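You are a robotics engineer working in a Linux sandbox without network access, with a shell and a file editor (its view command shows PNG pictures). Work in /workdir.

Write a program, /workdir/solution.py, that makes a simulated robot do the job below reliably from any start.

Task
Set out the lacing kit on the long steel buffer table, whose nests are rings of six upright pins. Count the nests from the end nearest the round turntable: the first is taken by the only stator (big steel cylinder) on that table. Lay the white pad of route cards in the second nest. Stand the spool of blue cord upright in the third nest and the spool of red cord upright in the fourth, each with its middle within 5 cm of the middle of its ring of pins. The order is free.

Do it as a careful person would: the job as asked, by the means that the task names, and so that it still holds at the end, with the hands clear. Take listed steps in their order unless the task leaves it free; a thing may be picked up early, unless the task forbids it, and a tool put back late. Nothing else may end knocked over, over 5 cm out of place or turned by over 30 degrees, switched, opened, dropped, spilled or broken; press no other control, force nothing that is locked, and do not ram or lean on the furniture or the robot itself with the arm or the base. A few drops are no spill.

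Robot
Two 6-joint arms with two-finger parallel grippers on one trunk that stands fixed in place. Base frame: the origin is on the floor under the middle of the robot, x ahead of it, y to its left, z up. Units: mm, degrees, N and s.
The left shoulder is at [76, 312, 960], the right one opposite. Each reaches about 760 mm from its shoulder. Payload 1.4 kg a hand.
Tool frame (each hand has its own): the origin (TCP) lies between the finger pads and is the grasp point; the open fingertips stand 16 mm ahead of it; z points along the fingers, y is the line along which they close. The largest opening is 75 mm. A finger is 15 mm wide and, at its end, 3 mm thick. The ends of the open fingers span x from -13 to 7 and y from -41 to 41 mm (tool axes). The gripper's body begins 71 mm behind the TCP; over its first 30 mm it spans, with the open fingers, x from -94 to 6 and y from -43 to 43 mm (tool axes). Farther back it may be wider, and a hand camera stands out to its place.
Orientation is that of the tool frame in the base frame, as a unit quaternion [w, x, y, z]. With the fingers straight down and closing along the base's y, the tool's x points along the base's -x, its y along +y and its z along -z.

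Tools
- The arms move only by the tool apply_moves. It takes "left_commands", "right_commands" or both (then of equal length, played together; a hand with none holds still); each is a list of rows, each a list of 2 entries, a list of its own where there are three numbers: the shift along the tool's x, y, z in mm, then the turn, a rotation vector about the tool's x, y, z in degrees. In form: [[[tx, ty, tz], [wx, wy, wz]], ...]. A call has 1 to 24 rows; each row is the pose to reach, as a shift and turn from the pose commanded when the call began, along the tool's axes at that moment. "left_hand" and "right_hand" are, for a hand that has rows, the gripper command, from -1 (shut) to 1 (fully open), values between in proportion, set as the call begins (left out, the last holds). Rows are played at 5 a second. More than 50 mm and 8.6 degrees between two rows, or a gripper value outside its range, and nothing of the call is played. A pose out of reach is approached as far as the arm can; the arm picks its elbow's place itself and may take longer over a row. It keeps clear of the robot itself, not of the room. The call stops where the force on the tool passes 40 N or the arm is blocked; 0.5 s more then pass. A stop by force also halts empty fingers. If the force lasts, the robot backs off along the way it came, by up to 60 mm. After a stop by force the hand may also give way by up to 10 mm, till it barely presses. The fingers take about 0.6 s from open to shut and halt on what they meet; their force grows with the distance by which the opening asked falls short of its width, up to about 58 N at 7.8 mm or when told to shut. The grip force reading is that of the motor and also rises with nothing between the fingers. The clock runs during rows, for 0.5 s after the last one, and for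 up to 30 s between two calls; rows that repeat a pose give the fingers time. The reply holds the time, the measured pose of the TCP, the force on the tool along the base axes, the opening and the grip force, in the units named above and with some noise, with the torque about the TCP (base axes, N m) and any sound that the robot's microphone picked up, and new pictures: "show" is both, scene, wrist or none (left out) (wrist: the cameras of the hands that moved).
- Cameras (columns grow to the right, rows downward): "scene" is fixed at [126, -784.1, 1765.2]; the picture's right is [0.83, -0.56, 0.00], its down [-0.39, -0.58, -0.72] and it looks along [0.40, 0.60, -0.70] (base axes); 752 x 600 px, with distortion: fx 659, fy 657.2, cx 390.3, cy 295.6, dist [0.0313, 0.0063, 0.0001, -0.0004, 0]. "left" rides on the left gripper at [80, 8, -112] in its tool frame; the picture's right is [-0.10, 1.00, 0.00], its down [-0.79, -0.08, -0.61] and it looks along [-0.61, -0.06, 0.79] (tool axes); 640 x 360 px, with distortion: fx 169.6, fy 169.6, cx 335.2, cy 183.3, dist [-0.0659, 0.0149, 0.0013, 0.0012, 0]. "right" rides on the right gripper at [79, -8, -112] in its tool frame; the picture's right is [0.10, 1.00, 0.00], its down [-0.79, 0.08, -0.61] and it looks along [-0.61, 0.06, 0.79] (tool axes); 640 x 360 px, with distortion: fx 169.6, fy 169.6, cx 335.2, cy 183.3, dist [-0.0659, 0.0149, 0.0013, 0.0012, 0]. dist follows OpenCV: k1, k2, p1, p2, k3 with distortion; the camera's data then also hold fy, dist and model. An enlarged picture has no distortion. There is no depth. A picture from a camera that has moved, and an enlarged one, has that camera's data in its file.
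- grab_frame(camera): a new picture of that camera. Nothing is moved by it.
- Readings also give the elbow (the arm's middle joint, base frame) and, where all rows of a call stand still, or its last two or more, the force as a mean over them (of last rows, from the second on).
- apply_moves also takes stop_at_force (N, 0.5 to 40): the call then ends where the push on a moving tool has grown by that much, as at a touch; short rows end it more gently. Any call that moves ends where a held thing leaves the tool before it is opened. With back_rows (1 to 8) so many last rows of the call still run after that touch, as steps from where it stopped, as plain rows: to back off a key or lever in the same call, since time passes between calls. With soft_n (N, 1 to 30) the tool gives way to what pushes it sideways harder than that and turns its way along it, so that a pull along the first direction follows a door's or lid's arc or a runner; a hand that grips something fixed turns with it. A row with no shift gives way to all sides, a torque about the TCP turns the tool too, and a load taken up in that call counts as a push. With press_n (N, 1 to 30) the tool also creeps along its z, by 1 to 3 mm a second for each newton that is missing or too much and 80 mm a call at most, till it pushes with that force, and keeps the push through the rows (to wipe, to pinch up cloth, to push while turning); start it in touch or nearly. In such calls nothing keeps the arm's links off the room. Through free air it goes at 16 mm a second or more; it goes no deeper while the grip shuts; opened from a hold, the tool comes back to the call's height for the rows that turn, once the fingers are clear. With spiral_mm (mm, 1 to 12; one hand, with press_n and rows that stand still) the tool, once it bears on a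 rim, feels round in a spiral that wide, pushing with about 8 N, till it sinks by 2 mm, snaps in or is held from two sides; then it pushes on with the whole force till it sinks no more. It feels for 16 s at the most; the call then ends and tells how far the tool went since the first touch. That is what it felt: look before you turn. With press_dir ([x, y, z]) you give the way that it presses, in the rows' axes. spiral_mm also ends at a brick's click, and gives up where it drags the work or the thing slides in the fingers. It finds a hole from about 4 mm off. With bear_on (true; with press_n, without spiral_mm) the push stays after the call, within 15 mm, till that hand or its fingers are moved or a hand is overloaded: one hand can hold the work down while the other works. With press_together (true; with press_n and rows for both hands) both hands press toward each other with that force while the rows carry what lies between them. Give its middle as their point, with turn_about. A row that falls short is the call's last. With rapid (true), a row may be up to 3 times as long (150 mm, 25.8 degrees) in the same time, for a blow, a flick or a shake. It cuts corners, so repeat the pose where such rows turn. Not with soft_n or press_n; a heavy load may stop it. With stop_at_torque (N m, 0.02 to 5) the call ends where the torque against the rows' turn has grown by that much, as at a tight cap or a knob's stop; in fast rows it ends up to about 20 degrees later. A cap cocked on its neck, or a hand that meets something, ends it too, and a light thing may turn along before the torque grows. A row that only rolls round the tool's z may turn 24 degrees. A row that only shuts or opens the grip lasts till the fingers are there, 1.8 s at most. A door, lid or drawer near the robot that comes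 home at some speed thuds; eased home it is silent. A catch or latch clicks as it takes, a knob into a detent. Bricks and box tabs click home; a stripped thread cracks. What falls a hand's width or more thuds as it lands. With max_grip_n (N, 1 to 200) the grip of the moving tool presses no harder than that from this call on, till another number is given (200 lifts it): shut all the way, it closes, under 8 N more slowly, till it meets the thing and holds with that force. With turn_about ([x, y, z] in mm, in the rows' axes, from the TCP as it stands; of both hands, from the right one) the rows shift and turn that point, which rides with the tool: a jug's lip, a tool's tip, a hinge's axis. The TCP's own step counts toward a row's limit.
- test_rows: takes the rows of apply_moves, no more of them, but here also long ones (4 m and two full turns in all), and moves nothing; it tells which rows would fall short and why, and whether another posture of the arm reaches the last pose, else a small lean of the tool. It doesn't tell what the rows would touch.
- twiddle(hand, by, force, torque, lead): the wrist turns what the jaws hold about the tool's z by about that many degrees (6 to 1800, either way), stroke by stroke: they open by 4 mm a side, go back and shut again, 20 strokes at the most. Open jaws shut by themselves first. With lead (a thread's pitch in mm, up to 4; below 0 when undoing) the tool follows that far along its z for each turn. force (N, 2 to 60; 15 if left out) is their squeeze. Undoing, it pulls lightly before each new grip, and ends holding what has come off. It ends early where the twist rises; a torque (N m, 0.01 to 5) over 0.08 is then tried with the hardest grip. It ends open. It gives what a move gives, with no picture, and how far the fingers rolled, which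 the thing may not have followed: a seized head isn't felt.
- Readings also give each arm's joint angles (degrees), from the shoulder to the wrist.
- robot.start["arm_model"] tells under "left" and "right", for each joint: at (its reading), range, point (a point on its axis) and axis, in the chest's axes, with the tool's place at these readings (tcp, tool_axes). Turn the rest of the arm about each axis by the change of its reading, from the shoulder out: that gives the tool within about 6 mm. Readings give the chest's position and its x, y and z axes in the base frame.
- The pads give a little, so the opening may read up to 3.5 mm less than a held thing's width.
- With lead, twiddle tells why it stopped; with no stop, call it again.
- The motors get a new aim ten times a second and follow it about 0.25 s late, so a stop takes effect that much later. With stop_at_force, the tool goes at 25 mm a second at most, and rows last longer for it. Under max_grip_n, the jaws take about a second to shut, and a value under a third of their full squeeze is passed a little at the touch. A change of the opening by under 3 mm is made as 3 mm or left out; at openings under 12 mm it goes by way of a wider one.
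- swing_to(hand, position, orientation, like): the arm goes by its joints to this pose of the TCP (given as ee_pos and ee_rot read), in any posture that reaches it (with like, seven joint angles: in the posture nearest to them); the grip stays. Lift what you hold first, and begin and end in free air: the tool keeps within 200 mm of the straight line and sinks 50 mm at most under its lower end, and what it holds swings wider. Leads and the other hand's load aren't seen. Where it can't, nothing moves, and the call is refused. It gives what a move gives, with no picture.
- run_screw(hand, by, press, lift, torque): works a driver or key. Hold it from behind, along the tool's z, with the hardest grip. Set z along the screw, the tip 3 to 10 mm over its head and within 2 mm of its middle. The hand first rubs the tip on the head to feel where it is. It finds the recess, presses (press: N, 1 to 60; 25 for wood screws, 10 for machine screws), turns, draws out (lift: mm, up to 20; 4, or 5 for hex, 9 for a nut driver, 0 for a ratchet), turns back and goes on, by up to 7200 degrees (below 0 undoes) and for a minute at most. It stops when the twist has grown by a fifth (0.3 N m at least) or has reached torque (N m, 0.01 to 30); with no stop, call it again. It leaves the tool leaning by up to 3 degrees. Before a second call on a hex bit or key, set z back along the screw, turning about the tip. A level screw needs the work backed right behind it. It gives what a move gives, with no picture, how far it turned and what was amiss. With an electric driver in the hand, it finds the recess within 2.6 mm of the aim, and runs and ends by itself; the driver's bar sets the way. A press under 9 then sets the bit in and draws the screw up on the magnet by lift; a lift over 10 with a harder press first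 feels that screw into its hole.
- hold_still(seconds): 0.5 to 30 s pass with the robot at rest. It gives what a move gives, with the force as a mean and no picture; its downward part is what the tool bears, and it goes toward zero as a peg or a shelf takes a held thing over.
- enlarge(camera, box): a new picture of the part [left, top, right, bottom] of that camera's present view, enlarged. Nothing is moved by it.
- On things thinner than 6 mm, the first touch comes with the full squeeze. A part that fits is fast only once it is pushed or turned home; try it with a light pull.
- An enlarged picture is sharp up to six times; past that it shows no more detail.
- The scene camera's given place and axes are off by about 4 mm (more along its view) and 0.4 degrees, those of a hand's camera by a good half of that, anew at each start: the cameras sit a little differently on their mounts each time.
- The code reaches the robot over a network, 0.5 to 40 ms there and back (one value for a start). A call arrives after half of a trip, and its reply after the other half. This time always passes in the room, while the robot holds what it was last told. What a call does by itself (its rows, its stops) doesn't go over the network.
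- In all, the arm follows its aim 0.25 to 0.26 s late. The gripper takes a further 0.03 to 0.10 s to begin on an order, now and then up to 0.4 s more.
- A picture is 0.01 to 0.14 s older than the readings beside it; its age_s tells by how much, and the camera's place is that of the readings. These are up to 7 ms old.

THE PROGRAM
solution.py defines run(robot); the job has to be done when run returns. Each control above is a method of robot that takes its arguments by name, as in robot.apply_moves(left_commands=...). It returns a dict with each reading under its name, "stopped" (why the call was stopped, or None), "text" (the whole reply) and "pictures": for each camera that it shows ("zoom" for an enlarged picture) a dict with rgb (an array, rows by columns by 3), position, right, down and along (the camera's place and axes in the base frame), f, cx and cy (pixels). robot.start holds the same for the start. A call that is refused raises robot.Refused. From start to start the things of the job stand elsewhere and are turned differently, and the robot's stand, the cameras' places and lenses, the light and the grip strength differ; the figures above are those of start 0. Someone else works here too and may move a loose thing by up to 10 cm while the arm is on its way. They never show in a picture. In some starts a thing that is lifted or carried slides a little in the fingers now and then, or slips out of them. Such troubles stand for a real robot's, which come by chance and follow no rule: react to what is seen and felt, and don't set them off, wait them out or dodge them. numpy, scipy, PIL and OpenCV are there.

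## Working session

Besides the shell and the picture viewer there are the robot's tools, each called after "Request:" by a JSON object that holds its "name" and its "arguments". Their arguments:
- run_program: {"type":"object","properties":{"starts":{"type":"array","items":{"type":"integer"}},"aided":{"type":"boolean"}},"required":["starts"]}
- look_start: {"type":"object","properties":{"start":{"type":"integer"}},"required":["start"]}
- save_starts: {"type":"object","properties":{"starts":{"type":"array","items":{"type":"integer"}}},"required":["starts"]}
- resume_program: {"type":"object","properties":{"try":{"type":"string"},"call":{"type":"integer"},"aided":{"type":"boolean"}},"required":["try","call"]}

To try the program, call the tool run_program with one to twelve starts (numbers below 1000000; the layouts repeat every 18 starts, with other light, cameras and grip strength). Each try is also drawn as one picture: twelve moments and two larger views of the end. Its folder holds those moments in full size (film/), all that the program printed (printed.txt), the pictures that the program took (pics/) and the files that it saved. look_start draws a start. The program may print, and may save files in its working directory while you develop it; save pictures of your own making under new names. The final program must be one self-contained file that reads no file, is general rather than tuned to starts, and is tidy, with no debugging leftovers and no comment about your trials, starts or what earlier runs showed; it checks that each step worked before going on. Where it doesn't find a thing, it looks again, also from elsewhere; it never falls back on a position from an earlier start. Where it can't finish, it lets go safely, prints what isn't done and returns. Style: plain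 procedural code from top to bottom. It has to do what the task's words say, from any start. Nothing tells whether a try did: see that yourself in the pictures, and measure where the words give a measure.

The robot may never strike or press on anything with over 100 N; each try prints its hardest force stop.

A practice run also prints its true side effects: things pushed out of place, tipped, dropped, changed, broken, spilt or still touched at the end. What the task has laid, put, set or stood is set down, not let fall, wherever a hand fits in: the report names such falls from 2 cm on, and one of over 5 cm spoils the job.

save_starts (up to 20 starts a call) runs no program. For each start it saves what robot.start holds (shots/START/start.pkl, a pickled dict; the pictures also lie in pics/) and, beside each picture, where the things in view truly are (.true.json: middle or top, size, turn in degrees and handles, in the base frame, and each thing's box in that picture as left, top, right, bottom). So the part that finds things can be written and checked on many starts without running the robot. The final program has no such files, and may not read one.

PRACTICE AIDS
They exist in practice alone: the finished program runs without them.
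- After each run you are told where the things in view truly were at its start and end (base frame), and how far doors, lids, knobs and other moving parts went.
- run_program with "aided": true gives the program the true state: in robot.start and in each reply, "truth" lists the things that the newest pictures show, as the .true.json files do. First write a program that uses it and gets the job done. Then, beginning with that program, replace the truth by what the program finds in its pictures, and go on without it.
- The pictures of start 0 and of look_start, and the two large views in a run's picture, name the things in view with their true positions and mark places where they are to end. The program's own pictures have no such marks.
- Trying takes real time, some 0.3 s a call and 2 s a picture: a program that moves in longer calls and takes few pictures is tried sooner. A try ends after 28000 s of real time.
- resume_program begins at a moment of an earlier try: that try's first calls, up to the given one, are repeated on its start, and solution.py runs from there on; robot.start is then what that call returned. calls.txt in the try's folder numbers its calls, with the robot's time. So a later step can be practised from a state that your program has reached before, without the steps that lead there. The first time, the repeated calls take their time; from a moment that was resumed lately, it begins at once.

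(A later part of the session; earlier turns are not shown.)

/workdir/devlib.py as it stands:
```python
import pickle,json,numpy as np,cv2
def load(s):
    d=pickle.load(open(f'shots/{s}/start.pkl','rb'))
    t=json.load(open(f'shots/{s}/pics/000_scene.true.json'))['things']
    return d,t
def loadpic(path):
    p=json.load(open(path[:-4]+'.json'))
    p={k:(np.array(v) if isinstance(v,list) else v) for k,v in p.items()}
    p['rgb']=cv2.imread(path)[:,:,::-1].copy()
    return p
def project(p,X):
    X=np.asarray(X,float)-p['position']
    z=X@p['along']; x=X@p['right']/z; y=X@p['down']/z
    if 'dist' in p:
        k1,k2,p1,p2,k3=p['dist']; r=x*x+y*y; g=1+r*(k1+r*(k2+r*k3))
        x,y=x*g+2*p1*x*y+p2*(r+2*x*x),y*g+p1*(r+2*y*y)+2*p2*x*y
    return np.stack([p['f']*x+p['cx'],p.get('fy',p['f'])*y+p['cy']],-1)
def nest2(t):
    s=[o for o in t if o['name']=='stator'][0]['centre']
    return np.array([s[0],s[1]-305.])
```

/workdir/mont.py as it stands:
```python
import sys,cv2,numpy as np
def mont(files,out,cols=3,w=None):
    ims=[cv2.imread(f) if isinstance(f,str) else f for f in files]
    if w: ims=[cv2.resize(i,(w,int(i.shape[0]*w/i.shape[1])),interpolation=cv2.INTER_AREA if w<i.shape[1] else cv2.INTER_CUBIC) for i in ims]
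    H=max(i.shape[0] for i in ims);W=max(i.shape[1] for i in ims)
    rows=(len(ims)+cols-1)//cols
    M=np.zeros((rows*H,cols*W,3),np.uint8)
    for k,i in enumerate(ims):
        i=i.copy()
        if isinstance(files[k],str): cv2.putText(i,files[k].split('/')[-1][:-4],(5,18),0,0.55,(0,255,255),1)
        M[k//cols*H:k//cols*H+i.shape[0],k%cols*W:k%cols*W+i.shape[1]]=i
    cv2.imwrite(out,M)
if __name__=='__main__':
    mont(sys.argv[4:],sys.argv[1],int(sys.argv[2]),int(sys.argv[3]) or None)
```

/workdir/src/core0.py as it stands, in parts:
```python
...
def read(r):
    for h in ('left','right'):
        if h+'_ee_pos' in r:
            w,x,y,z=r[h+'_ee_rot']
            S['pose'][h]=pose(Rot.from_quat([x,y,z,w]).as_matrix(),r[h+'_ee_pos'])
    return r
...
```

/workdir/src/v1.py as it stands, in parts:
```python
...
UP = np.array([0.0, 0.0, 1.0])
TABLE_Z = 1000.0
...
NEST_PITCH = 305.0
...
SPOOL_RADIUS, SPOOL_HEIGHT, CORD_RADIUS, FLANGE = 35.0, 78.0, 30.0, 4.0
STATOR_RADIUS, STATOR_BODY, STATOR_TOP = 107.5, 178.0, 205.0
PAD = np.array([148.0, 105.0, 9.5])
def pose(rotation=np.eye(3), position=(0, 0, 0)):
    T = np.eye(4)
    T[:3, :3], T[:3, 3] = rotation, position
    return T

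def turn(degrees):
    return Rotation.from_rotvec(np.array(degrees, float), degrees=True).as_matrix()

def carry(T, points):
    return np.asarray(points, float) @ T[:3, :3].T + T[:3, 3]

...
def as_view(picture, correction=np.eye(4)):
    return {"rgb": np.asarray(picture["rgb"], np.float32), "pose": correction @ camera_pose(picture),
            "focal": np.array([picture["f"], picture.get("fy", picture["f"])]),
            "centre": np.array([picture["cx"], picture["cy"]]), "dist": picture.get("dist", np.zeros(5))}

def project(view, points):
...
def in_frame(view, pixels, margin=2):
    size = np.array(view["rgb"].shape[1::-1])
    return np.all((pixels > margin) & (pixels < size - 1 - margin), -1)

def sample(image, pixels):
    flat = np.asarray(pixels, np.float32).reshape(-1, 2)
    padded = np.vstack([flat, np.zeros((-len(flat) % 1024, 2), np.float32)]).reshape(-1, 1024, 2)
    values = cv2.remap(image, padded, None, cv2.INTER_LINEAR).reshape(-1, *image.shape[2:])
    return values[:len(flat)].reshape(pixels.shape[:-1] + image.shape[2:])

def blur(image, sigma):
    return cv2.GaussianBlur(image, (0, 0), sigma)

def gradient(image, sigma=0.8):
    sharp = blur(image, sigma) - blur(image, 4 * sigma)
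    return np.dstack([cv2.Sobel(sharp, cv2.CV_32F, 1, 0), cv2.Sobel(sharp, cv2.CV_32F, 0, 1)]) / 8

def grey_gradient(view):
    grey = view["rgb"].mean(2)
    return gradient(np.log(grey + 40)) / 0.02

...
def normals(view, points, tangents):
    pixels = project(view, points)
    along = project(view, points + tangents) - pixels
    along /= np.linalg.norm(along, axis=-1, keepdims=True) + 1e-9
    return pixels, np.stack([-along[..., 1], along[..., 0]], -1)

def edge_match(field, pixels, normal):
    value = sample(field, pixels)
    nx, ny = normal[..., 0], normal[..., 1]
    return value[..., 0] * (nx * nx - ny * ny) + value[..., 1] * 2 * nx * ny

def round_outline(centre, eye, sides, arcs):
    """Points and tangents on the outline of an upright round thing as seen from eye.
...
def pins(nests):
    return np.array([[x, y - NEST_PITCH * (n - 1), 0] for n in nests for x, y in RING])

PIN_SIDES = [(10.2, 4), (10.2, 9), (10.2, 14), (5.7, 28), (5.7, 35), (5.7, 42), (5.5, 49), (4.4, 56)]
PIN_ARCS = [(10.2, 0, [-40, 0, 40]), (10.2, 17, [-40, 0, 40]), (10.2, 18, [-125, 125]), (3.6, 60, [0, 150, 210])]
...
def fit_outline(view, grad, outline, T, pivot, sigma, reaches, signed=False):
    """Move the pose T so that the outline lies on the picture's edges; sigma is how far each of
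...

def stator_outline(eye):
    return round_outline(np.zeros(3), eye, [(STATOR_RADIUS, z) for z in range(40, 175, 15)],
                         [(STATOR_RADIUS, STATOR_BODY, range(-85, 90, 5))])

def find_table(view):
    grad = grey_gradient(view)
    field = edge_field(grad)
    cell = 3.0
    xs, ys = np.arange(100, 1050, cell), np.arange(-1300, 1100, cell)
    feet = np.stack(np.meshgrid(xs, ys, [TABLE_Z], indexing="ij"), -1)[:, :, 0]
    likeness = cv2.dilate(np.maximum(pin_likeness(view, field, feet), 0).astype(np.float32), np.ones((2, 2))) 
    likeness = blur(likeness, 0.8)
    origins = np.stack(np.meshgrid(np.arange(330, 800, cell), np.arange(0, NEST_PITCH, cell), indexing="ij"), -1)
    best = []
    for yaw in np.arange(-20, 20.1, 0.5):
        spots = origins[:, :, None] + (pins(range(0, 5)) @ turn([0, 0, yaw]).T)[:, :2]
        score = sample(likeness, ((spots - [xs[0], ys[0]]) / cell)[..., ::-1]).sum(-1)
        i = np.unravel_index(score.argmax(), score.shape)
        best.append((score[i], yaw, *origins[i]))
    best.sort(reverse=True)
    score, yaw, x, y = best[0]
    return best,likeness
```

```bash
cd /workdir; python3 - <<'EOF'
s=open('src/v1.py').read()
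s=s[:s.index("    best.sort(reverse=True)")]
s+='''    score, yaw, x, y = max(best)
    guess = pose(turn([0, 0, yaw]), [x, y, TABLE_Z])
    shifted = [guess @ pose(position=[0, n * NEST_PITCH, 0]) for n in range(-2, 4)]
    soft = blur(field, 1.2)
    stators = []
    for T in shifted:
        points, tangents = stator_outline(carry(np.linalg.inv(T), view["pose"][:3, 3]))
        stators.append(edge_match(soft, *normals(view, carry(T, points), tangents @ T[:3, :3].T)).mean())
    T = shifted[int(np.argmax(stators))]
    pivot = carry(T, [0, -1.5 * NEST_PITCH, 0])
    T, support = fit_outline(view, grad, table_outline, T, pivot, [10, 10, 8, 0.5, 0.5, 1], [3, 2, 1.5, 1, 1])
    return T, support, score, stators

def colour_strength(view, colour):
    rgb = blur(view["rgb"], 0.7)
    own = rgb[..., 0] if colour == "red" else rgb[..., 2]
    other = np.maximum(rgb[..., 1], rgb[..., 2] if colour == "red" else rgb[..., 0])
    return (own - other) / (own + 15)

def cord_outline(eye):
    reach = np.hypot(eye[0], eye[1])
    slope = (eye[2] - (SPOOL_HEIGHT - FLANGE)) / reach
    top = SPOOL_HEIGHT - FLANGE - 3 - 18 * max(slope, 0)
    sides = [(CORD_RADIUS, z) for z in np.linspace(9, max(top, 10), 24)]
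    rim = (SPOOL_RADIUS - 0.3, SPOOL_HEIGHT - FLANGE) if slope > -0.1 else (CORD_RADIUS - 1, SPOOL_HEIGHT - FLANGE - 0.5)
    low_points, low_tangents = round_outline(np.zeros(3), eye, sides, [(CORD_RADIUS - 1, 5.5, range(-66, 67, 6))])
    high_points, high_tangents = round_outline(np.zeros(3), eye, [], [(*rim, range(-45, 46, 5))])
    return np.vstack([low_points, high_points]), np.vstack([low_tangents, -high_tangents])

def cord_cover(view, strength, feet):
    """How well the coloured patch in the picture is that of a spool standing at each of these places."""
    to_eye = (view["pose"][:3, 3] - feet - SPOOL_HEIGHT * UP)
    reach = np.linalg.norm(to_eye[..., :2], axis=-1, keepdims=True)
    ahead = to_eye * [1, 1, 0] / reach
    side = np.cross(UP, ahead)
    top = np.maximum(72 - 8 * np.maximum(to_eye[..., 2:] / reach, 0), 15)
    def seen(radius, angle, z):
        a = np.radians(angle)
        return sample(strength, project(view, feet + radius * (np.cos(a) * ahead + np.sin(a) * side) + z * UP))
    inside = np.mean([seen(CORD_RADIUS, a, 6 + h * (top - 6)) for a in (-50, -20, 20, 50) for h in (0.1, 0.5, 0.9)], 0)
    around = [seen(40, a, z) for a in (-90, 90) for z in (15, 45)] + [seen(25, a, SPOOL_HEIGHT) for a in (-40, 0, 40)]
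    around += [seen(34, a, 2) for a in (-40, 0, 40)]
    return inside - np.mean(around, 0)

def find_spool(view, table, colour):
    strength = np.clip((colour_strength(view, colour) - 0.2) / 0.2, 0, 1)
    spots = np.stack(np.meshgrid(np.arange(-135, 136, 3.0), np.arange(-1300, 0, 3.0), [0]), -1).reshape(-1, 3)
    cover = cord_cover(view, strength, carry(table, spots))
    T = table @ pose(position=spots[cover.argmax()])
    grad = gradient(np.clip(colour_strength(view, colour), 0, 0.5)) / 0.015
    T, support = fit_outline(view, grad, cord_outline, T, T[:3, 3], [10, 10, 0.01, 0.01, 0.01, 0.01], [3, 2, 1.5, 1], signed=True)
    return T, support, cover.max()
'''
open('src/v1.py','w').write(s)
EOF
cat > t2.py <<'EOF'
exec(open('src/v1.py').read())
import devlib as D,time
from mont import mont
ims=[];out={}
for s in range(54):
    d,t=D.load(s);v=as_view(d['pictures']['scene']);c=D.nest2(t)
    t0=time.time();T,sup,score,st=find_table(v)
    out[s]=T
    sp=sorted([np.array(o['centre']) for o in t if 'spool' in o['name'] and o['centre'][1]>-600],key=lambda c:c[1])
    txt=''
    for col,X in zip(('red','blue'),sp):
        S,su,cov=find_spool(v,T,col)
        txt+=f" {col} {(carry(np.linalg.inv(T),S[:3,3])[:2]-(X[:2]-c-[0,305])).round(1)} {np.nanmean(su):.2f} {cov:.2f}"
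    print(s,(carry(T,[0,-305,0])-[*c,1000]).round(),Rotation.from_matrix(T[:3,:3]).as_rotvec(degrees=True).round(1),f'{np.nanmean(sup):.2f}',np.sort(st)[::-1][:2].round(2),txt)
import pickle;pickle.dump(out,open('tables.pkl','wb'))
EOF
python3 t2.py
```

```text
0 [12. -2.  6.] [-0.  -0.2 -0.4] 0.56 [0.48 0.03]  red [0.4 7.3] 0.21 0.91 blue [-1.4  9.3] 0.13 0.81
1 [ 0. -5.  5.] [ 0.1 -0.2 -0.3] 0.51 [0.46 0.12]  red [ -1.5 -11.1] 0.26 1.00 blue [  2.1 -11.1] 0.17 0.80
2 [-9.  2. -2.] [-0.2 -0.1  0.6] 0.47 [0.41 0.02]  red [ 7.9 -0.7] 0.22 1.00 blue [10.7  5.2] 0.21 0.98
3 [-4. 12.  9.] [ 0.2 -0.1  0.2] 0.54 [0.44 0.04]  red [0.8 7.6] 0.26 1.00 blue [ 2.2 -9.6] 0.21 1.00
4 [-5.  4.  2.] [0.1 0.2 0.2] 0.51 [0.41 0.2 ]  red [-5.6  7.8] 0.24 0.98 blue [-8.8 -2.7] 0.10 0.98
5 [ 8. -1. 11.] [ 0.   0.1 -0.4] 0.51 [0.47 0.2 ]  red [-6.2  6.2] 0.29 1.00 blue [ 9.2 -1.1] 0.12 0.96
6 [-6.  6. 12.] [-0.  -0.2  0.4] 0.54 [0.39 0.07]  red [ 8.2 -1.9] 0.27 0.99 blue [ 5.4 -3.9] 0.20 0.99
7 [-1. -1.  5.] [ 0.3  0.1 -0.5] 0.56 [0.38 0.02]  red [ 9.7 -2.2] 0.27 1.00 blue [ 8.3 -2.8] 0.12 0.99
8 [4. 1. 3.] [-0.  -0.  -0.1] 0.59 [0.45 0.15]  red [ 7.5 -1.7] 0.24 0.91 blue [ 7.1 -3.3] 0.20 0.98
9 [-6.  7.  3.] [0.2 0.1 0.1] 0.61 [0.2  0.06]  red [ 2.5 -7.7] 0.26 1.00 blue [-1.  -7.6] 0.13 0.75
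10 [   1. -313.    5.] [-0.2 -0.   0.2] 0.57 [0.18 0.15]  red [  6.3 297.9] 0.31 1.00 blue [-38.1 254.8] 0.02 0.06
11 [   2. -606.    2.] [ 0.2 -0.1 -0.1] 0.63 [0.09 0.05]  red [ -5.7 605. ] 0.24 0.93 blue [-195.3 -992.9] 0.00 0.00
12 [-0.  2.  0.] [ 0.  -0.   0.1] 0.50 [0.32 0.07]  red [-0.9  9.1] 0.28 1.00 blue [9.6 0.6] 0.14 1.00
13 [9. 4. 8.] [-0.1 -0.2 -0.2] 0.55 [0.44 0.02]  red [-0.6  8. ] 0.26 1.00 blue [-6.   3.4] 0.15 0.96
14 [-0. -3.  9.] [ 0.   0.1 -0.2] 0.53 [0.43 0.09]  red [-0.7  6.6] 0.26 0.98 blue [-2.5 10. ] 0.14 0.87
15 [-12.   7.  -0.] [-0.1  0.   0.2] 0.42 [0.41 0.07]  red [8.1 7.2] 0.19 1.00 blue [-6.1  0.8] 0.03 0.96
16 [-7. -1.  6.] [-0.3  0.2 -0. ] 0.51 [0.49 0.09]  red [2.6 9.8] 0.19 0.99 blue [-7.9 -8.4] 0.15 0.97
17 [ 5. -3. 11.] [ 0.2 -0.  -0.4] 0.59 [0.41 0.15]  red [1.7 8.1] 0.28 0.99 blue [ 5.7 -4.3] 0.12 0.87
18 [1. 1. 7.] [ 0.1  0.  -0.1] 0.54 [0.48 0.06]  red [-8.7  1.7] 0.31 1.00 blue [ 2.  11.4] 0.10 0.95
19 [ 9.  2. -2.] [-0.3 -0.1 -0.1] 0.50 [0.17 0.13]  red [ -2.  -12.5] 0.30 1.00 blue [ -5.4 -10.7] 0.11 0.98
20 [ -5. -11.   8.] [ 0.4 -0.   0.4] 0.42 [0.53 0.12]  red [-10.6   5.7] 0.26 1.00 blue [7.1 9. ] 0.09 0.98
21 [-5. -5.  3.] [-0.2 -0.   0. ] 0.50 [0.47 0.08]  red [-0.4  7.9] 0.21 1.00 blue [0.7 0.1] 0.00 0.99
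22 [6. 7. 2.] [ 0.1  0.  -0.1] 0.49 [0.49 0.12]  red [4.3 9. ] 0.28 0.99 blue [-7.7 -3.7] 0.11 0.99
23 [-1.  9. -1.] [ 0.5 -0.1 -0.2] 0.63 [0.12 0.07]  red [-7.8 -2.9] 0.30 1.00 blue [ 0.5 -8. ] 0.15 0.85
24 [-1. -3.  6.] [-0.2  0.2 -0.3] 0.49 [0.41 0.09]  red [0.2 9. ] 0.28 0.99 blue [10.6 -2.4] 0.13 0.97
25 [5. 0. 2.] [ 0.2 -0.   0.1] 0.53 [0.17 0.02]  red [ 5.5 -7.1] 0.23 0.97 blue [9.5 1.1] 0.13 0.93
26 [-5.  1. -3.] [-0.3  0.1 -0.1] 0.50 [0.4  0.07]  red [-0.5  9.2] 0.21 0.99 blue [11.4 -3.3] 0.12 0.99
27 [0. 5. 4.] [-0.  -0.1  0.3] 0.46 [0.22 0.01]  red [-1.5  8.1] 0.23 1.00 blue [-8.7 -0.7] 0.11 0.99
28 [-9.  5.  2.] [0.2 0.2 0.1] 0.53 [0.5  0.03]  red [0.5 8.5] 0.32 1.00 blue [7.8 1.7] 0.14 1.00
29 [-4. -4.  0.] [-0.3  0.1  0.1] 0.49 [0.41 0.09]  red [3.4 8.2] 0.13 0.95 blue [11.7 -2.7] 0.11 0.97
30 [ 1. -6.  2.] [-0.3 -0.1  0.3] 0.44 [0.48 0.12]  red [8.8 4.9] 0.23 0.99 blue [-9.6 -4.2] 0.12 0.97
31 [ 4.  6. -0.] [-0.1 -0.2 -0. ] 0.57 [0.43 0.12]  red [9.4 0. ] 0.26 1.00 blue [ 7.1 -1.6] 0.15 0.97
32 [-3.  8. -0.] [ 0.1  0.2 -0.2] 0.55 [0.43 0.07]  red [ 8.2 -0. ] 0.23 1.00 blue [ 0.2 10.4] 0.15 0.97
33 [ 0. -1.  1.] [ 0.1 -0.  -0.2] 0.59 [0.17 0.04]  red [-8.6 -0.2] 0.27 1.00 blue [-2.6 -8.4] 0.12 0.99
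34 [-7. -0.  3.] [-0.1 -0.   0.4] 0.62 [0.35 0.04]  red [ 7.4 -0.2] 0.32 1.00 blue [9.7 1.5] 0.19 0.94
35 [ 5. -0.  5.] [-0.1 -0.2 -0.1] 0.63 [0.3  0.12]  red [2.5 6.8] 0.23 0.91 blue [ 6.9 -2.9] 0.15 0.92
36 [-4.  8.  1.] [-0.1  0.   0.3] 0.46 [0.49 0.15]  red [ 8.1 -6.3] 0.31 1.00 blue [-9.5 -2.1] 0.11 0.94
37 [8. 1. 9.] [ 0.  -0.2 -0.1] 0.58 [0.47 0.14]  red [ 8.2 -0.6] 0.29 0.98 blue [-10.2  -0.8] 0.10 0.99
38 [-1. -3. -3.] [-0.3  0.   0.2] 0.50 [0.26 0.12]  red [-5.4  8.4] 0.29 1.00 blue [ 8.7 -6.9] 0.14 0.99
39 [7. 9. 3.] [ 0.2 -0.3  0. ] 0.59 [0.27 0.08]  red [ 1.9 -8.6] 0.31 1.00 blue [ 3.1 -7.5] 0.13 1.00
40 [ 1. -2.  2.] [-0.  0. -0.] 0.43 [0.51 0.14]  red [-7.1  7.8] 0.21 0.99 blue [-8.  -6.9] 0.09 0.98
41 [ 9.  6. -2.] [ 0.1 -0.  -0.3] 0.40 [0.43 0.08]  red [ 6.9 14.4] 0.25 1.00 blue [13.1 10.7] 0.17 0.90
42 [-13.   1.  12.] [0.2 0.1 0.1] 0.57 [0.46 0.12]  red [1.7 8.7] 0.30 1.00 blue [12.2  2.8] 0.16 0.92
43 [-2.  9.  3.] [0.2 0.1 0.2] 0.51 [0.47 0.06]  red [1.3 8.5] 0.28 0.97 blue [11.1 -3.2] 0.12 0.98
44 [2. 3. 7.] [ 0.1  0.1 -0.1] 0.51 [0.48 0.2 ]  red [7.  7.8] 0.29 0.85 blue [-8.5  4.4] 0.13 0.95
45 [-1.  1. 13.] [ 0.3  0.1 -0.1] 0.53 [0.19 0.03]  red [-1.1  7.2] 0.26 1.00 blue [-7.8 -0.2] 0.14 1.00
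46 [2. 2. 3.] [-0.1  0.  -0. ] 0.52 [0.3 0. ]  red [-12.1  -6.1] 0.34 1.00 blue [-12.1  -0.8] 0.14 0.99
47 [ 2. -2.  9.] [ 0.  -0.  -0.2] 0.54 [0.21 0.08]  red [6.5 3.3] 0.24 0.96 blue [7.5 0.3] 0.25 1.00
48 [-7.  1.  7.] [0.4 0.  0.3] 0.44 [0.57 0.03]  red [ 2. 12.] 0.35 1.00 blue [8.  0.5] 0.10 0.99
49 [ 8. -2.  6.] [-0.1 -0.1  0.5] 0.60 [0.39 0.02]  red [-0.5 -8.3] 0.24 0.84 blue [ 3.8 -5.7] 0.15 1.00
50 [ 1. -2. -2.] [-0.2 -0.1 -0.1] 0.54 [0.06 0.02]  red [1.6 7.2] 0.31 1.00 blue [-3.   7.5] 0.11 0.97
51 [2. 4. 2.] [-0.1 -0.1 -0.2] 0.46 [0.28 0.04]  red [9.  7.7] 0.02 0.19 blue [9.8 2.5] 0.11 0.99
52 [-1. -1. 12.] [ 0.2  0.1 -0.2] 0.45 [0.46 0.23]  red [6.8 7.1] 0.29 0.98 blue [-8.7 -0.6] 0.11 1.00
53 [-4. -7.  5.] [ 0.  -0.  -0.2] 0.43 [0.09 0.02]  red [-8.  -5.8] 0.23 0.91 blue [ 0.9 -7.3] 0.19 1.00
```

```bash
cd /workdir; sed -i 's/return pixels, np.stack(\[-along\[..., 1\], along\[..., 0\]\], -1)/return pixels, np.stack([along[..., 1], -along[..., 0]], -1)/' src/v1.py; cat > t3.py <<'EOF'
exec(open('src/v1.py').read())
import devlib as D,time,pickle
from mont import mont
tabs=pickle.load(open('tables.pkl','rb'))
ims=[]
for s in (0,10,53,46,50,9):
    d,t=D.load(s);c=D.nest2(t);T=tabs[s]
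    T=T@pose(position=[0,305*round((c[1]+305-T[1,3])/305),0])
    p=d['pictures']['scene'] if s else D.loadpic('runs/002_start0/pics/003_zoom.png')
    v=as_view(p);k=3 if s else 1
    im=cv2.resize(p['rgb'][:,:,::-1],None,fx=k,fy=k,interpolation=cv2.INTER_CUBIC)
    a=np.linspace(0,2*np.pi,90)
    for r,z,col in ((107.5,178,(0,255,0)),(88,205,(0,255,255)),(101,192,(0,0,255)),(75,192,(255,0,0))):
        for u in project(v,carry(T,np.stack([r*np.cos(a),r*np.sin(a),a*0+z],-1))): cv2.circle(im,tuple(((u+.5)*k).astype(int)),1,col,-1)
    for u in project(v,carry(T,[[-2+i*52.5,-65+j*74,214.5] for i in(-1,1) for j in (-1,1)])): cv2.circle(im,tuple(((u+.5)*k).astype(int)),3,(255,0,255),-1)
    if s:
        u=(project(v,carry(T,[[0,-20,190]]))[0]*k).astype(int);im=cv2.getRectSubPix(im,(752,600),(float(u[0]),float(min(u[1],1500))))
    ims.append(im)
mont(ims,'pics/a.png',3)
EOF
python3 t3.py
```

```text
(no output)
```

View /workdir/pics/a.png

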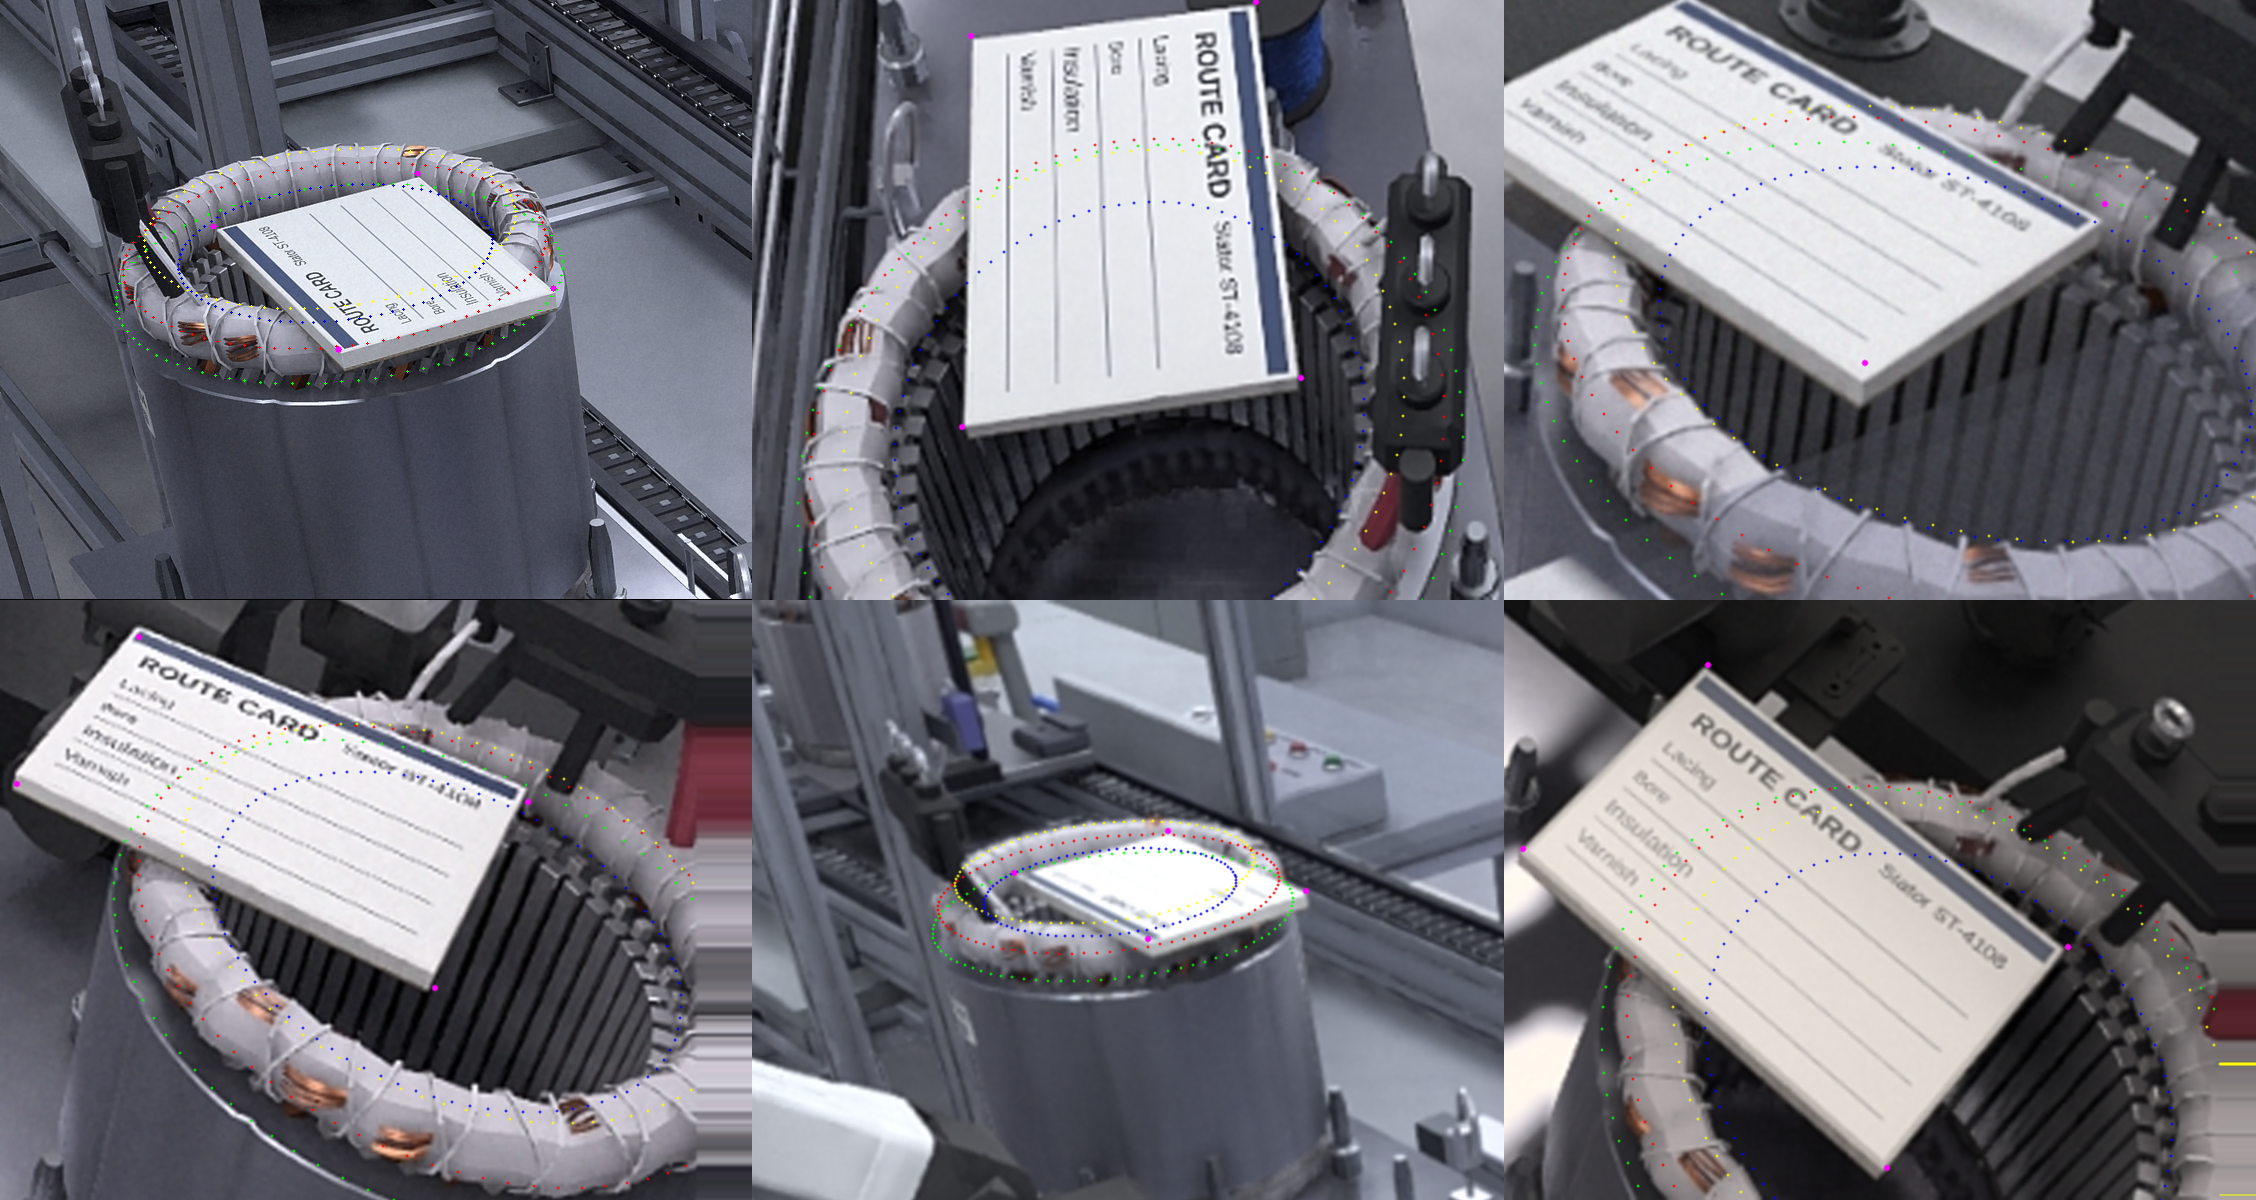

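```bash
cd /workdir; python3 - <<'EOF'
s=open('src/v1.py').read()
s=s.replace("STATOR_RADIUS, STATOR_BODY, STATOR_TOP = 107.5, 178.0, 205.0","STATOR_RADIUS, STATOR_BODY, STATOR_TOP, WINDING_RADIUS = 107.5, 167.0, 205.0, 89.0")
a=s.index("def stator_outline");b=s.index("def find_table")
s=s[:a]+'''def circle(radius, z, count):
    a = np.arange(count) * 2 * np.pi / count
    return np.column_stack([radius * np.cos(a), radius * np.sin(a), np.full(count, z)])

def stator_likeness(view, field, T):
    """How much the picture looks as if a stator stood at T: a steel cylinder under a pale ring of winding."""
    eye = carry(np.linalg.inv(T), view["pose"][:3, 3])
    points, tangents = round_outline(np.zeros(3), eye, [(STATOR_RADIUS, z) for z in range(40, 165, 15)],
                                     [(STATOR_RADIUS, STATOR_BODY, range(-85, 90, 5))])
    edges = edge_match(blur(field, 1.2), *normals(view, carry(T, points), tangents @ T[:3, :3].T)).mean()
    light = np.log(blur(view["rgb"].mean(2), 1.5) + 10)
    ring, bore, outside = (project(view, carry(T, circle(WINDING_RADIUS + dr, STATOR_TOP - 13, 60))) for dr in (0, -26, 24))
    contrast = sum(np.tanh((sample(light, ring) - sample(light, other)) / 0.3) * in_frame(view, other) for other in (bore, outside))
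    return edges + (contrast * in_frame(view, ring)).mean() / 2

'''+s[b:]
a=s.index("    soft = blur(field, 1.2)\n    stators");b=s.index("    T = shifted[int")
s=s[:a]+"    stators = [stator_likeness(view, field, T) for T in shifted]\n"+s[b:]
open('src/v1.py','w').write(s)
EOF
python3 t2.py
cat > t4.py <<'EOF'
exec(open('src/v1.py').read())
import devlib as D,time,pickle
tabs=pickle.load(open('tables.pkl','rb'))
res={}
for s in range(54):
    d,t=D.load(s);v=as_view(d['pictures']['scene']);T=tabs[s];g=grey_gradient(v)
    for i,p in enumerate(pins(range(2,6))):
        P=T@pose(position=p)
        if not in_frame(v,project(v,P[None,:3,3]),20)[0]: continue
        Q,su=fit_outline(v,g,lambda e:round_outline(np.zeros(3),e,PIN_SIDES,PIN_ARCS),P,P[:3,3],[8,8,.01,.01,.01,.01],[1.5,1,.7])
        if np.nanmean(su)>0.5: res.setdefault(i,[]).append((np.linalg.inv(P)@Q)[:2,3])
for i in sorted(res): print(i//7+2,i%7,len(res[i]),np.median(res[i],0).round(1),np.std(res[i],0).round(1))
EOF
python3 t4.py
```

```text
0 [12. -2.  6.] [-0.  -0.2 -0.4] 0.56 [0.23 0.23]  red [-0.  -1.7] 0.64 0.91 blue [2.2 1.4] 0.51 0.81
1 [ 0. -5.  5.] [ 0.1 -0.2 -0.3] 0.51 [0.85 0.23]  red [-1.2  2.3] 0.70 1.00 blue [ 0.7 -0.4] 0.57 0.80
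2 [-9.  2. -2.] [-0.2 -0.1  0.6] 0.47 [ 0.95 -0.01]  red [-0.9 -4.1] 0.66 1.00 blue [0.1 1.3] 0.58 0.98
3 [   2. -903.    1.] [ 0. -0.  0.] 0.64 [0.22 0.2 ]  red [-147. -665.] nan 0.00 blue [109.5 305.4] 0.05 0.01
4 [-5.  4.  2.] [0.1 0.2 0.2] 0.51 [0.46 0.26]  red [ 0.5 -0.9] 0.79 0.98 blue [ 1.2 -1. ] 0.53 0.98
5 [ 10. 304.  11.] [ 0.   0.1 -0.4] 0.47 [0.31 0.16]  red [   0.8 -305.1] 0.68 1.00 blue [   0.8 -304.1] 0.53 0.96
6 [-6.  6. 12.] [-0.  -0.2  0.4] 0.54 [0.08 0.05]  red [-0.4 -0.8] 0.79 0.99 blue [1.  1.4] 0.59 0.99
7 [-1. -1.  5.] [ 0.3  0.1 -0.5] 0.56 [ 0.3 -0. ]  red [ 0.3 -0.2] 0.72 1.00 blue [1.8 1. ] 0.61 0.99
8 [4. 1. 3.] [-0.  -0.  -0.1] 0.59 [0.36 0.13]  red [ 0.  -0.5] 0.76 0.91 blue [1.3 0.8] 0.61 0.98
9 [-6.  7.  3.] [0.2 0.1 0.1] 0.61 [0.29 0.12]  red [0.3 0.1] 0.62 1.00 blue [-0.6 -0.9] 0.50 0.75
10 [-0. -8.  4.] [-0.1 -0.1  0.2] 0.52 [0.25 0.2 ]  red [-0.1  1. ] 0.75 1.00 blue [-0.3 -0.6] 0.32 0.55
11 [   2. -908.    2.] [ 0.2 -0.  -0.1] 0.61 [0.11 0.08]  red [-155. -637.] nan 0.00 blue [-195. -993.] nan 0.00
12 [-0.  2.  0.] [ 0.  -0.   0.1] 0.50 [0.58 0.28]  red [-0.1  0.1] 0.72 1.00 blue [ 2.6 -3.8] 0.51 1.00
13 [9. 4. 8.] [-0.1 -0.2 -0.2] 0.55 [0.22 0.11]  red [-0.  -1.2] 0.71 1.00 blue [1.2 0.9] 0.54 0.96
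14 [  1. 302.   9.] [ 0.   0.1 -0.2] 0.47 [0.22 0.16]  red [ 2.000e-01 -3.067e+02] 0.69 0.97 blue [   1.4 -303.7] 0.56 0.87
15 [-12.   7.  -0.] [-0.1  0.   0.2] 0.42 [0.69 0.16]  red [ 0.7 -2.1] 0.67 1.00 blue [1.2 0.2] 0.50 0.96
16 [-7. -1.  6.] [-0.3  0.2 -0. ] 0.51 [0.58 0.08]  red [ 1.4 -0.5] 0.61 0.99 blue [ 0.6 -2.4] 0.50 0.97
17 [ 5. -3. 11.] [ 0.2 -0.  -0.4] 0.59 [0.19 0.11]  red [-0.  -1.1] 0.76 0.99 blue [1.8 1.5] 0.46 0.87
18 [1. 1. 7.] [ 0.1  0.  -0.1] 0.54 [0.33 0.09]  red [ 1.1 -2.2] 0.67 1.00 blue [-0.4  1.5] 0.41 0.95
19 [ 9.  2. -2.] [-0.3 -0.1 -0.1] 0.50 [0.3  0.17]  red [-2.1 -3.3] 0.67 1.00 blue [-5.2 -5.5] 0.54 0.98
20 [   2. -926.   -1.] [-0.   0.   0.3] 0.38 [0.28 0.23]  red [-137. -716.] nan 0.00 blue [-171. -986.] nan 0.00
21 [-5. -5.  3.] [-0.2 -0.   0. ] 0.50 [0.57 0.08]  red [-0.8 -1.3] 0.64 1.00 blue [0.7 1.7] 0.55 0.99
22 [6. 7. 2.] [ 0.1  0.  -0.1] 0.49 [0.58 0.18]  red [ 0.5 -0.4] 0.76 0.99 blue [ 1.9 -3.2] 0.53 0.99
23 [  -3. -599.   -6.] [ 0.3 -0.2 -0.2] 0.61 [0.21 0.2 ]  red [-3.000e-01  6.076e+02] 0.72 1.00 blue [ -83. -978.] nan 0.00
24 [-1. -3.  6.] [-0.2  0.2 -0.3] 0.49 [0.54 0.05]  red [ 0.6 -0.7] 0.74 0.99 blue [ 3.2 -4.2] 0.49 0.97
25 [5. 0. 2.] [ 0.2 -0.   0.1] 0.53 [0.36 0.02]  red [0.2 0.5] 0.78 0.97 blue [ 1.6 -0.6] 0.48 0.93
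26 [-5.  1. -3.] [-0.3  0.1 -0.1] 0.50 [0.9  0.23]  red [-0. -0.] 0.68 0.99 blue [ 2.  -3.8] 0.48 0.99
27 [0. 5. 4.] [-0.  -0.1  0.3] 0.46 [0.46 0.22]  red [ 0.1 -0.5] 0.71 1.00 blue [-0.   1.2] 0.52 0.99
28 [-9.  5.  2.] [0.2 0.2 0.1] 0.53 [0.45 0.01]  red [ 0.6 -1.1] 0.74 1.00 blue [-0.2 -0.5] 0.55 1.00
29 [-4. -4.  0.] [-0.3  0.1  0.1] 0.49 [0.71 0.17]  red [ 0.9 -0.4] 0.68 0.95 blue [ 1.8 -2. ] 0.44 0.97
30 [ 1. -6.  2.] [-0.3 -0.1  0.3] 0.44 [0.75 0.01]  red [ 1. -1.] 0.74 0.99 blue [-0.9 -3.8] 0.55 0.97
31 [ 4.  6. -0.] [-0.1 -0.2 -0. ] 0.57 [0.53 0.09]  red [-0.  -0.7] 0.75 1.00 blue [1.4 0.9] 0.47 0.97
32 [-3.  8. -0.] [ 0.1  0.2 -0.2] 0.55 [0.6  0.19]  red [-1.8 -2.2] 0.73 1.00 blue [1.6 0.9] 0.56 0.97
33 [ 0. -1.  1.] [ 0.1 -0.  -0.2] 0.59 [0.47 0.08]  red [-0.1 -0.2] 0.70 1.00 blue [-1.  -1.2] 0.59 0.99
34 [-7. -0.  3.] [-0.1 -0.   0.4] 0.62 [0.53 0.08]  red [ 0.5 -0.3] 0.74 1.00 blue [1.7 0.7] 0.55 0.94
35 [ 5. -0.  5.] [-0.1 -0.2 -0.1] 0.63 [0.44 0.16]  red [-0.3 -1.6] 0.72 0.91 blue [1.5 1.1] 0.52 0.92
36 [-4.  8.  1.] [-0.1  0.   0.3] 0.46 [0.65 0.25]  red [ 0.9 -2.6] 0.65 1.00 blue [1.2 3.8] 0.46 0.94
37 [8. 1. 9.] [ 0.  -0.2 -0.1] 0.58 [0.3  0.17]  red [-0.5 -0.8] 0.76 0.98 blue [-2.3 -4.1] 0.55 0.99
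38 [-1. -3. -3.] [-0.3  0.   0.2] 0.50 [0.71 0.05]  red [ 0.5 -0.3] 0.76 1.00 blue [-0.  -3.8] 0.58 0.99
39 [7. 9. 3.] [ 0.2 -0.3  0. ] 0.59 [0.56 0.04]  red [0.6 0.5] 0.69 1.00 blue [-0.2 -1.1] 0.57 1.00
40 [ 1. -2.  2.] [-0.  0. -0.] 0.43 [0.61 0.22]  red [ 0.6 -0.9] 0.70 0.99 blue [ 0.8 -1.6] 0.49 0.98
41 [   2. -908.   -1.] [-0.   0.  -0.5] 0.26 [0.28 0.07]  red [ -85. -661.] nan 0.00 blue [ -83. -978.] nan 0.00
42 [-13.   1.  12.] [0.2 0.1 0.1] 0.57 [0.17 0.09]  red [-3.  -2.5] 0.69 1.00 blue [1.3 1.6] 0.57 0.92
43 [-2.  9.  3.] [0.2 0.1 0.2] 0.51 [0.48 0.08]  red [ 0.9 -0.6] 0.75 0.97 blue [-0.1  1.3] 0.43 0.98
44 [  2. 308.   9.] [ 0.2  0.1 -0.1] 0.48 [0.26 0.21]  red [   0.6 -305. ] 0.64 0.85 blue [   0.5 -302.3] 0.58 0.95
45 [ -0. 306.  14.] [ 0.1  0.1 -0.2] 0.46 [0.12 0.03]  red [ 3.000e-01 -3.057e+02] 0.71 1.00 blue [  -1.2 -308.7] 0.57 0.99
46 [2. 2. 3.] [-0.1  0.  -0. ] 0.52 [0.42 0.04]  red [-1.6 -2.5] 0.72 1.00 blue [-6.3 -4.1] 0.60 0.99
47 [  3. 303.   9.] [-0.  -0.1 -0.2] 0.46 [0.3  0.09]  red [ 1.000e-01 -3.065e+02] 0.65 0.96 blue [   0.4 -303.3] 0.61 1.00
48 [-7.  1.  7.] [0.4 0.  0.3] 0.44 [0.33 0.11]  red [-0.6  1.6] 0.68 1.00 blue [ 2.5 -5.5] 0.54 0.99
49 [ 8. -2.  6.] [-0.1 -0.1  0.5] 0.60 [0.66 0.  ]  red [ 0.  -0.1] 0.66 0.84 blue [2.  0.3] 0.55 1.00
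50 [ 1. -2. -2.] [-0.2 -0.1 -0.1] 0.54 [0.6  0.34]  red [-0.6 -1.2] 0.73 1.00 blue [0.7 0.3] 0.49 0.97
51 [2. 4. 2.] [-0.1 -0.1 -0.2] 0.46 [0.3  0.24]  red [6.4 9.2] 0.17 0.19 blue [0.7 1.2] 0.56 0.99
52 [  0. 303.  13.] [ 0.2  0.1 -0.2] 0.42 [0.24 0.03]  red [   0.8 -306.5] 0.75 0.97 blue [-2.000e-01 -3.085e+02] 0.56 1.00
53 [-4. -7.  5.] [ 0.  -0.  -0.2] 0.43 [0.66 0.  ]  red [-0.6 -1.3] 0.54 0.91 blue [-0.1 -0.9] 0.53 1.00
2 0 16 [-0.1 -0.2] [0.6 0.6]
2 1 19 [ 0.1 -0.1] [0.3 0.6]
2 2 15 [-0.1  0.3] [0.3 0.4]
2 3 20 [-0.4 -0. ] [0.5 0.5]
2 4 23 [-0.1 -0.3] [0.4 0.7]
2 5 8 [-0. -0.] [0.4 0.4]
2 6 26 [0.4 0.6] [0.6 0.9]
3 0 22 [-0.1 -0.6] [0.6 1. ]
3 1 22 [ 0.  -0.1] [0.6 1.2]
3 2 15 [-0.3  0.5] [0.7 1.2]
3 3 15 [-0.4 -0.3] [0.8 0.9]
3 4 17 [-0.2 -0.3] [0.8 1.2]
3 5 23 [0.  0.3] [0.8 0.9]
3 6 15 [0.4 0.5] [0.2 0.5]
4 0 32 [-0.1 -0.6] [0.6 1. ]
4 1 38 [ 0.1 -0.1] [0.4 0.6]
4 2 33 [-0.3  0.3] [0.6 0.6]
4 3 26 [-0.5 -0.2] [0.4 0.8]
4 4 29 [-0.1 -0.1] [0.6 0.8]
4 5 23 [-0.   0.2] [0.6 0.9]
4 6 28 [0.2 0.3] [0.5 1. ]
5 0 10 [ 0.2 -0.4] [0.3 0.7]
5 1 8 [ 0.1 -0. ] [0.4 0.3]
5 2 6 [0.2 0.2] [0.3 0.6]
5 3 9 [-0.1 -0.2] [0.5 1.3]
5 4 10 [0. 0.] [0.4 0.4]
5 5 24 [0.2 0.2] [0.4 0.5]
5 6 23 [0.2 0.2] [0.5 0.6]/workdir/t2.py:13: RuntimeWarning: Mean of empty slice
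  txt+=f" {col} {(carry(np.linalg.inv(T),S[:3,3])[:2]-(X[:2]-c-[0,305])).round(1)} {np.nanmean(su):.2f} {cov:.2f}"
```

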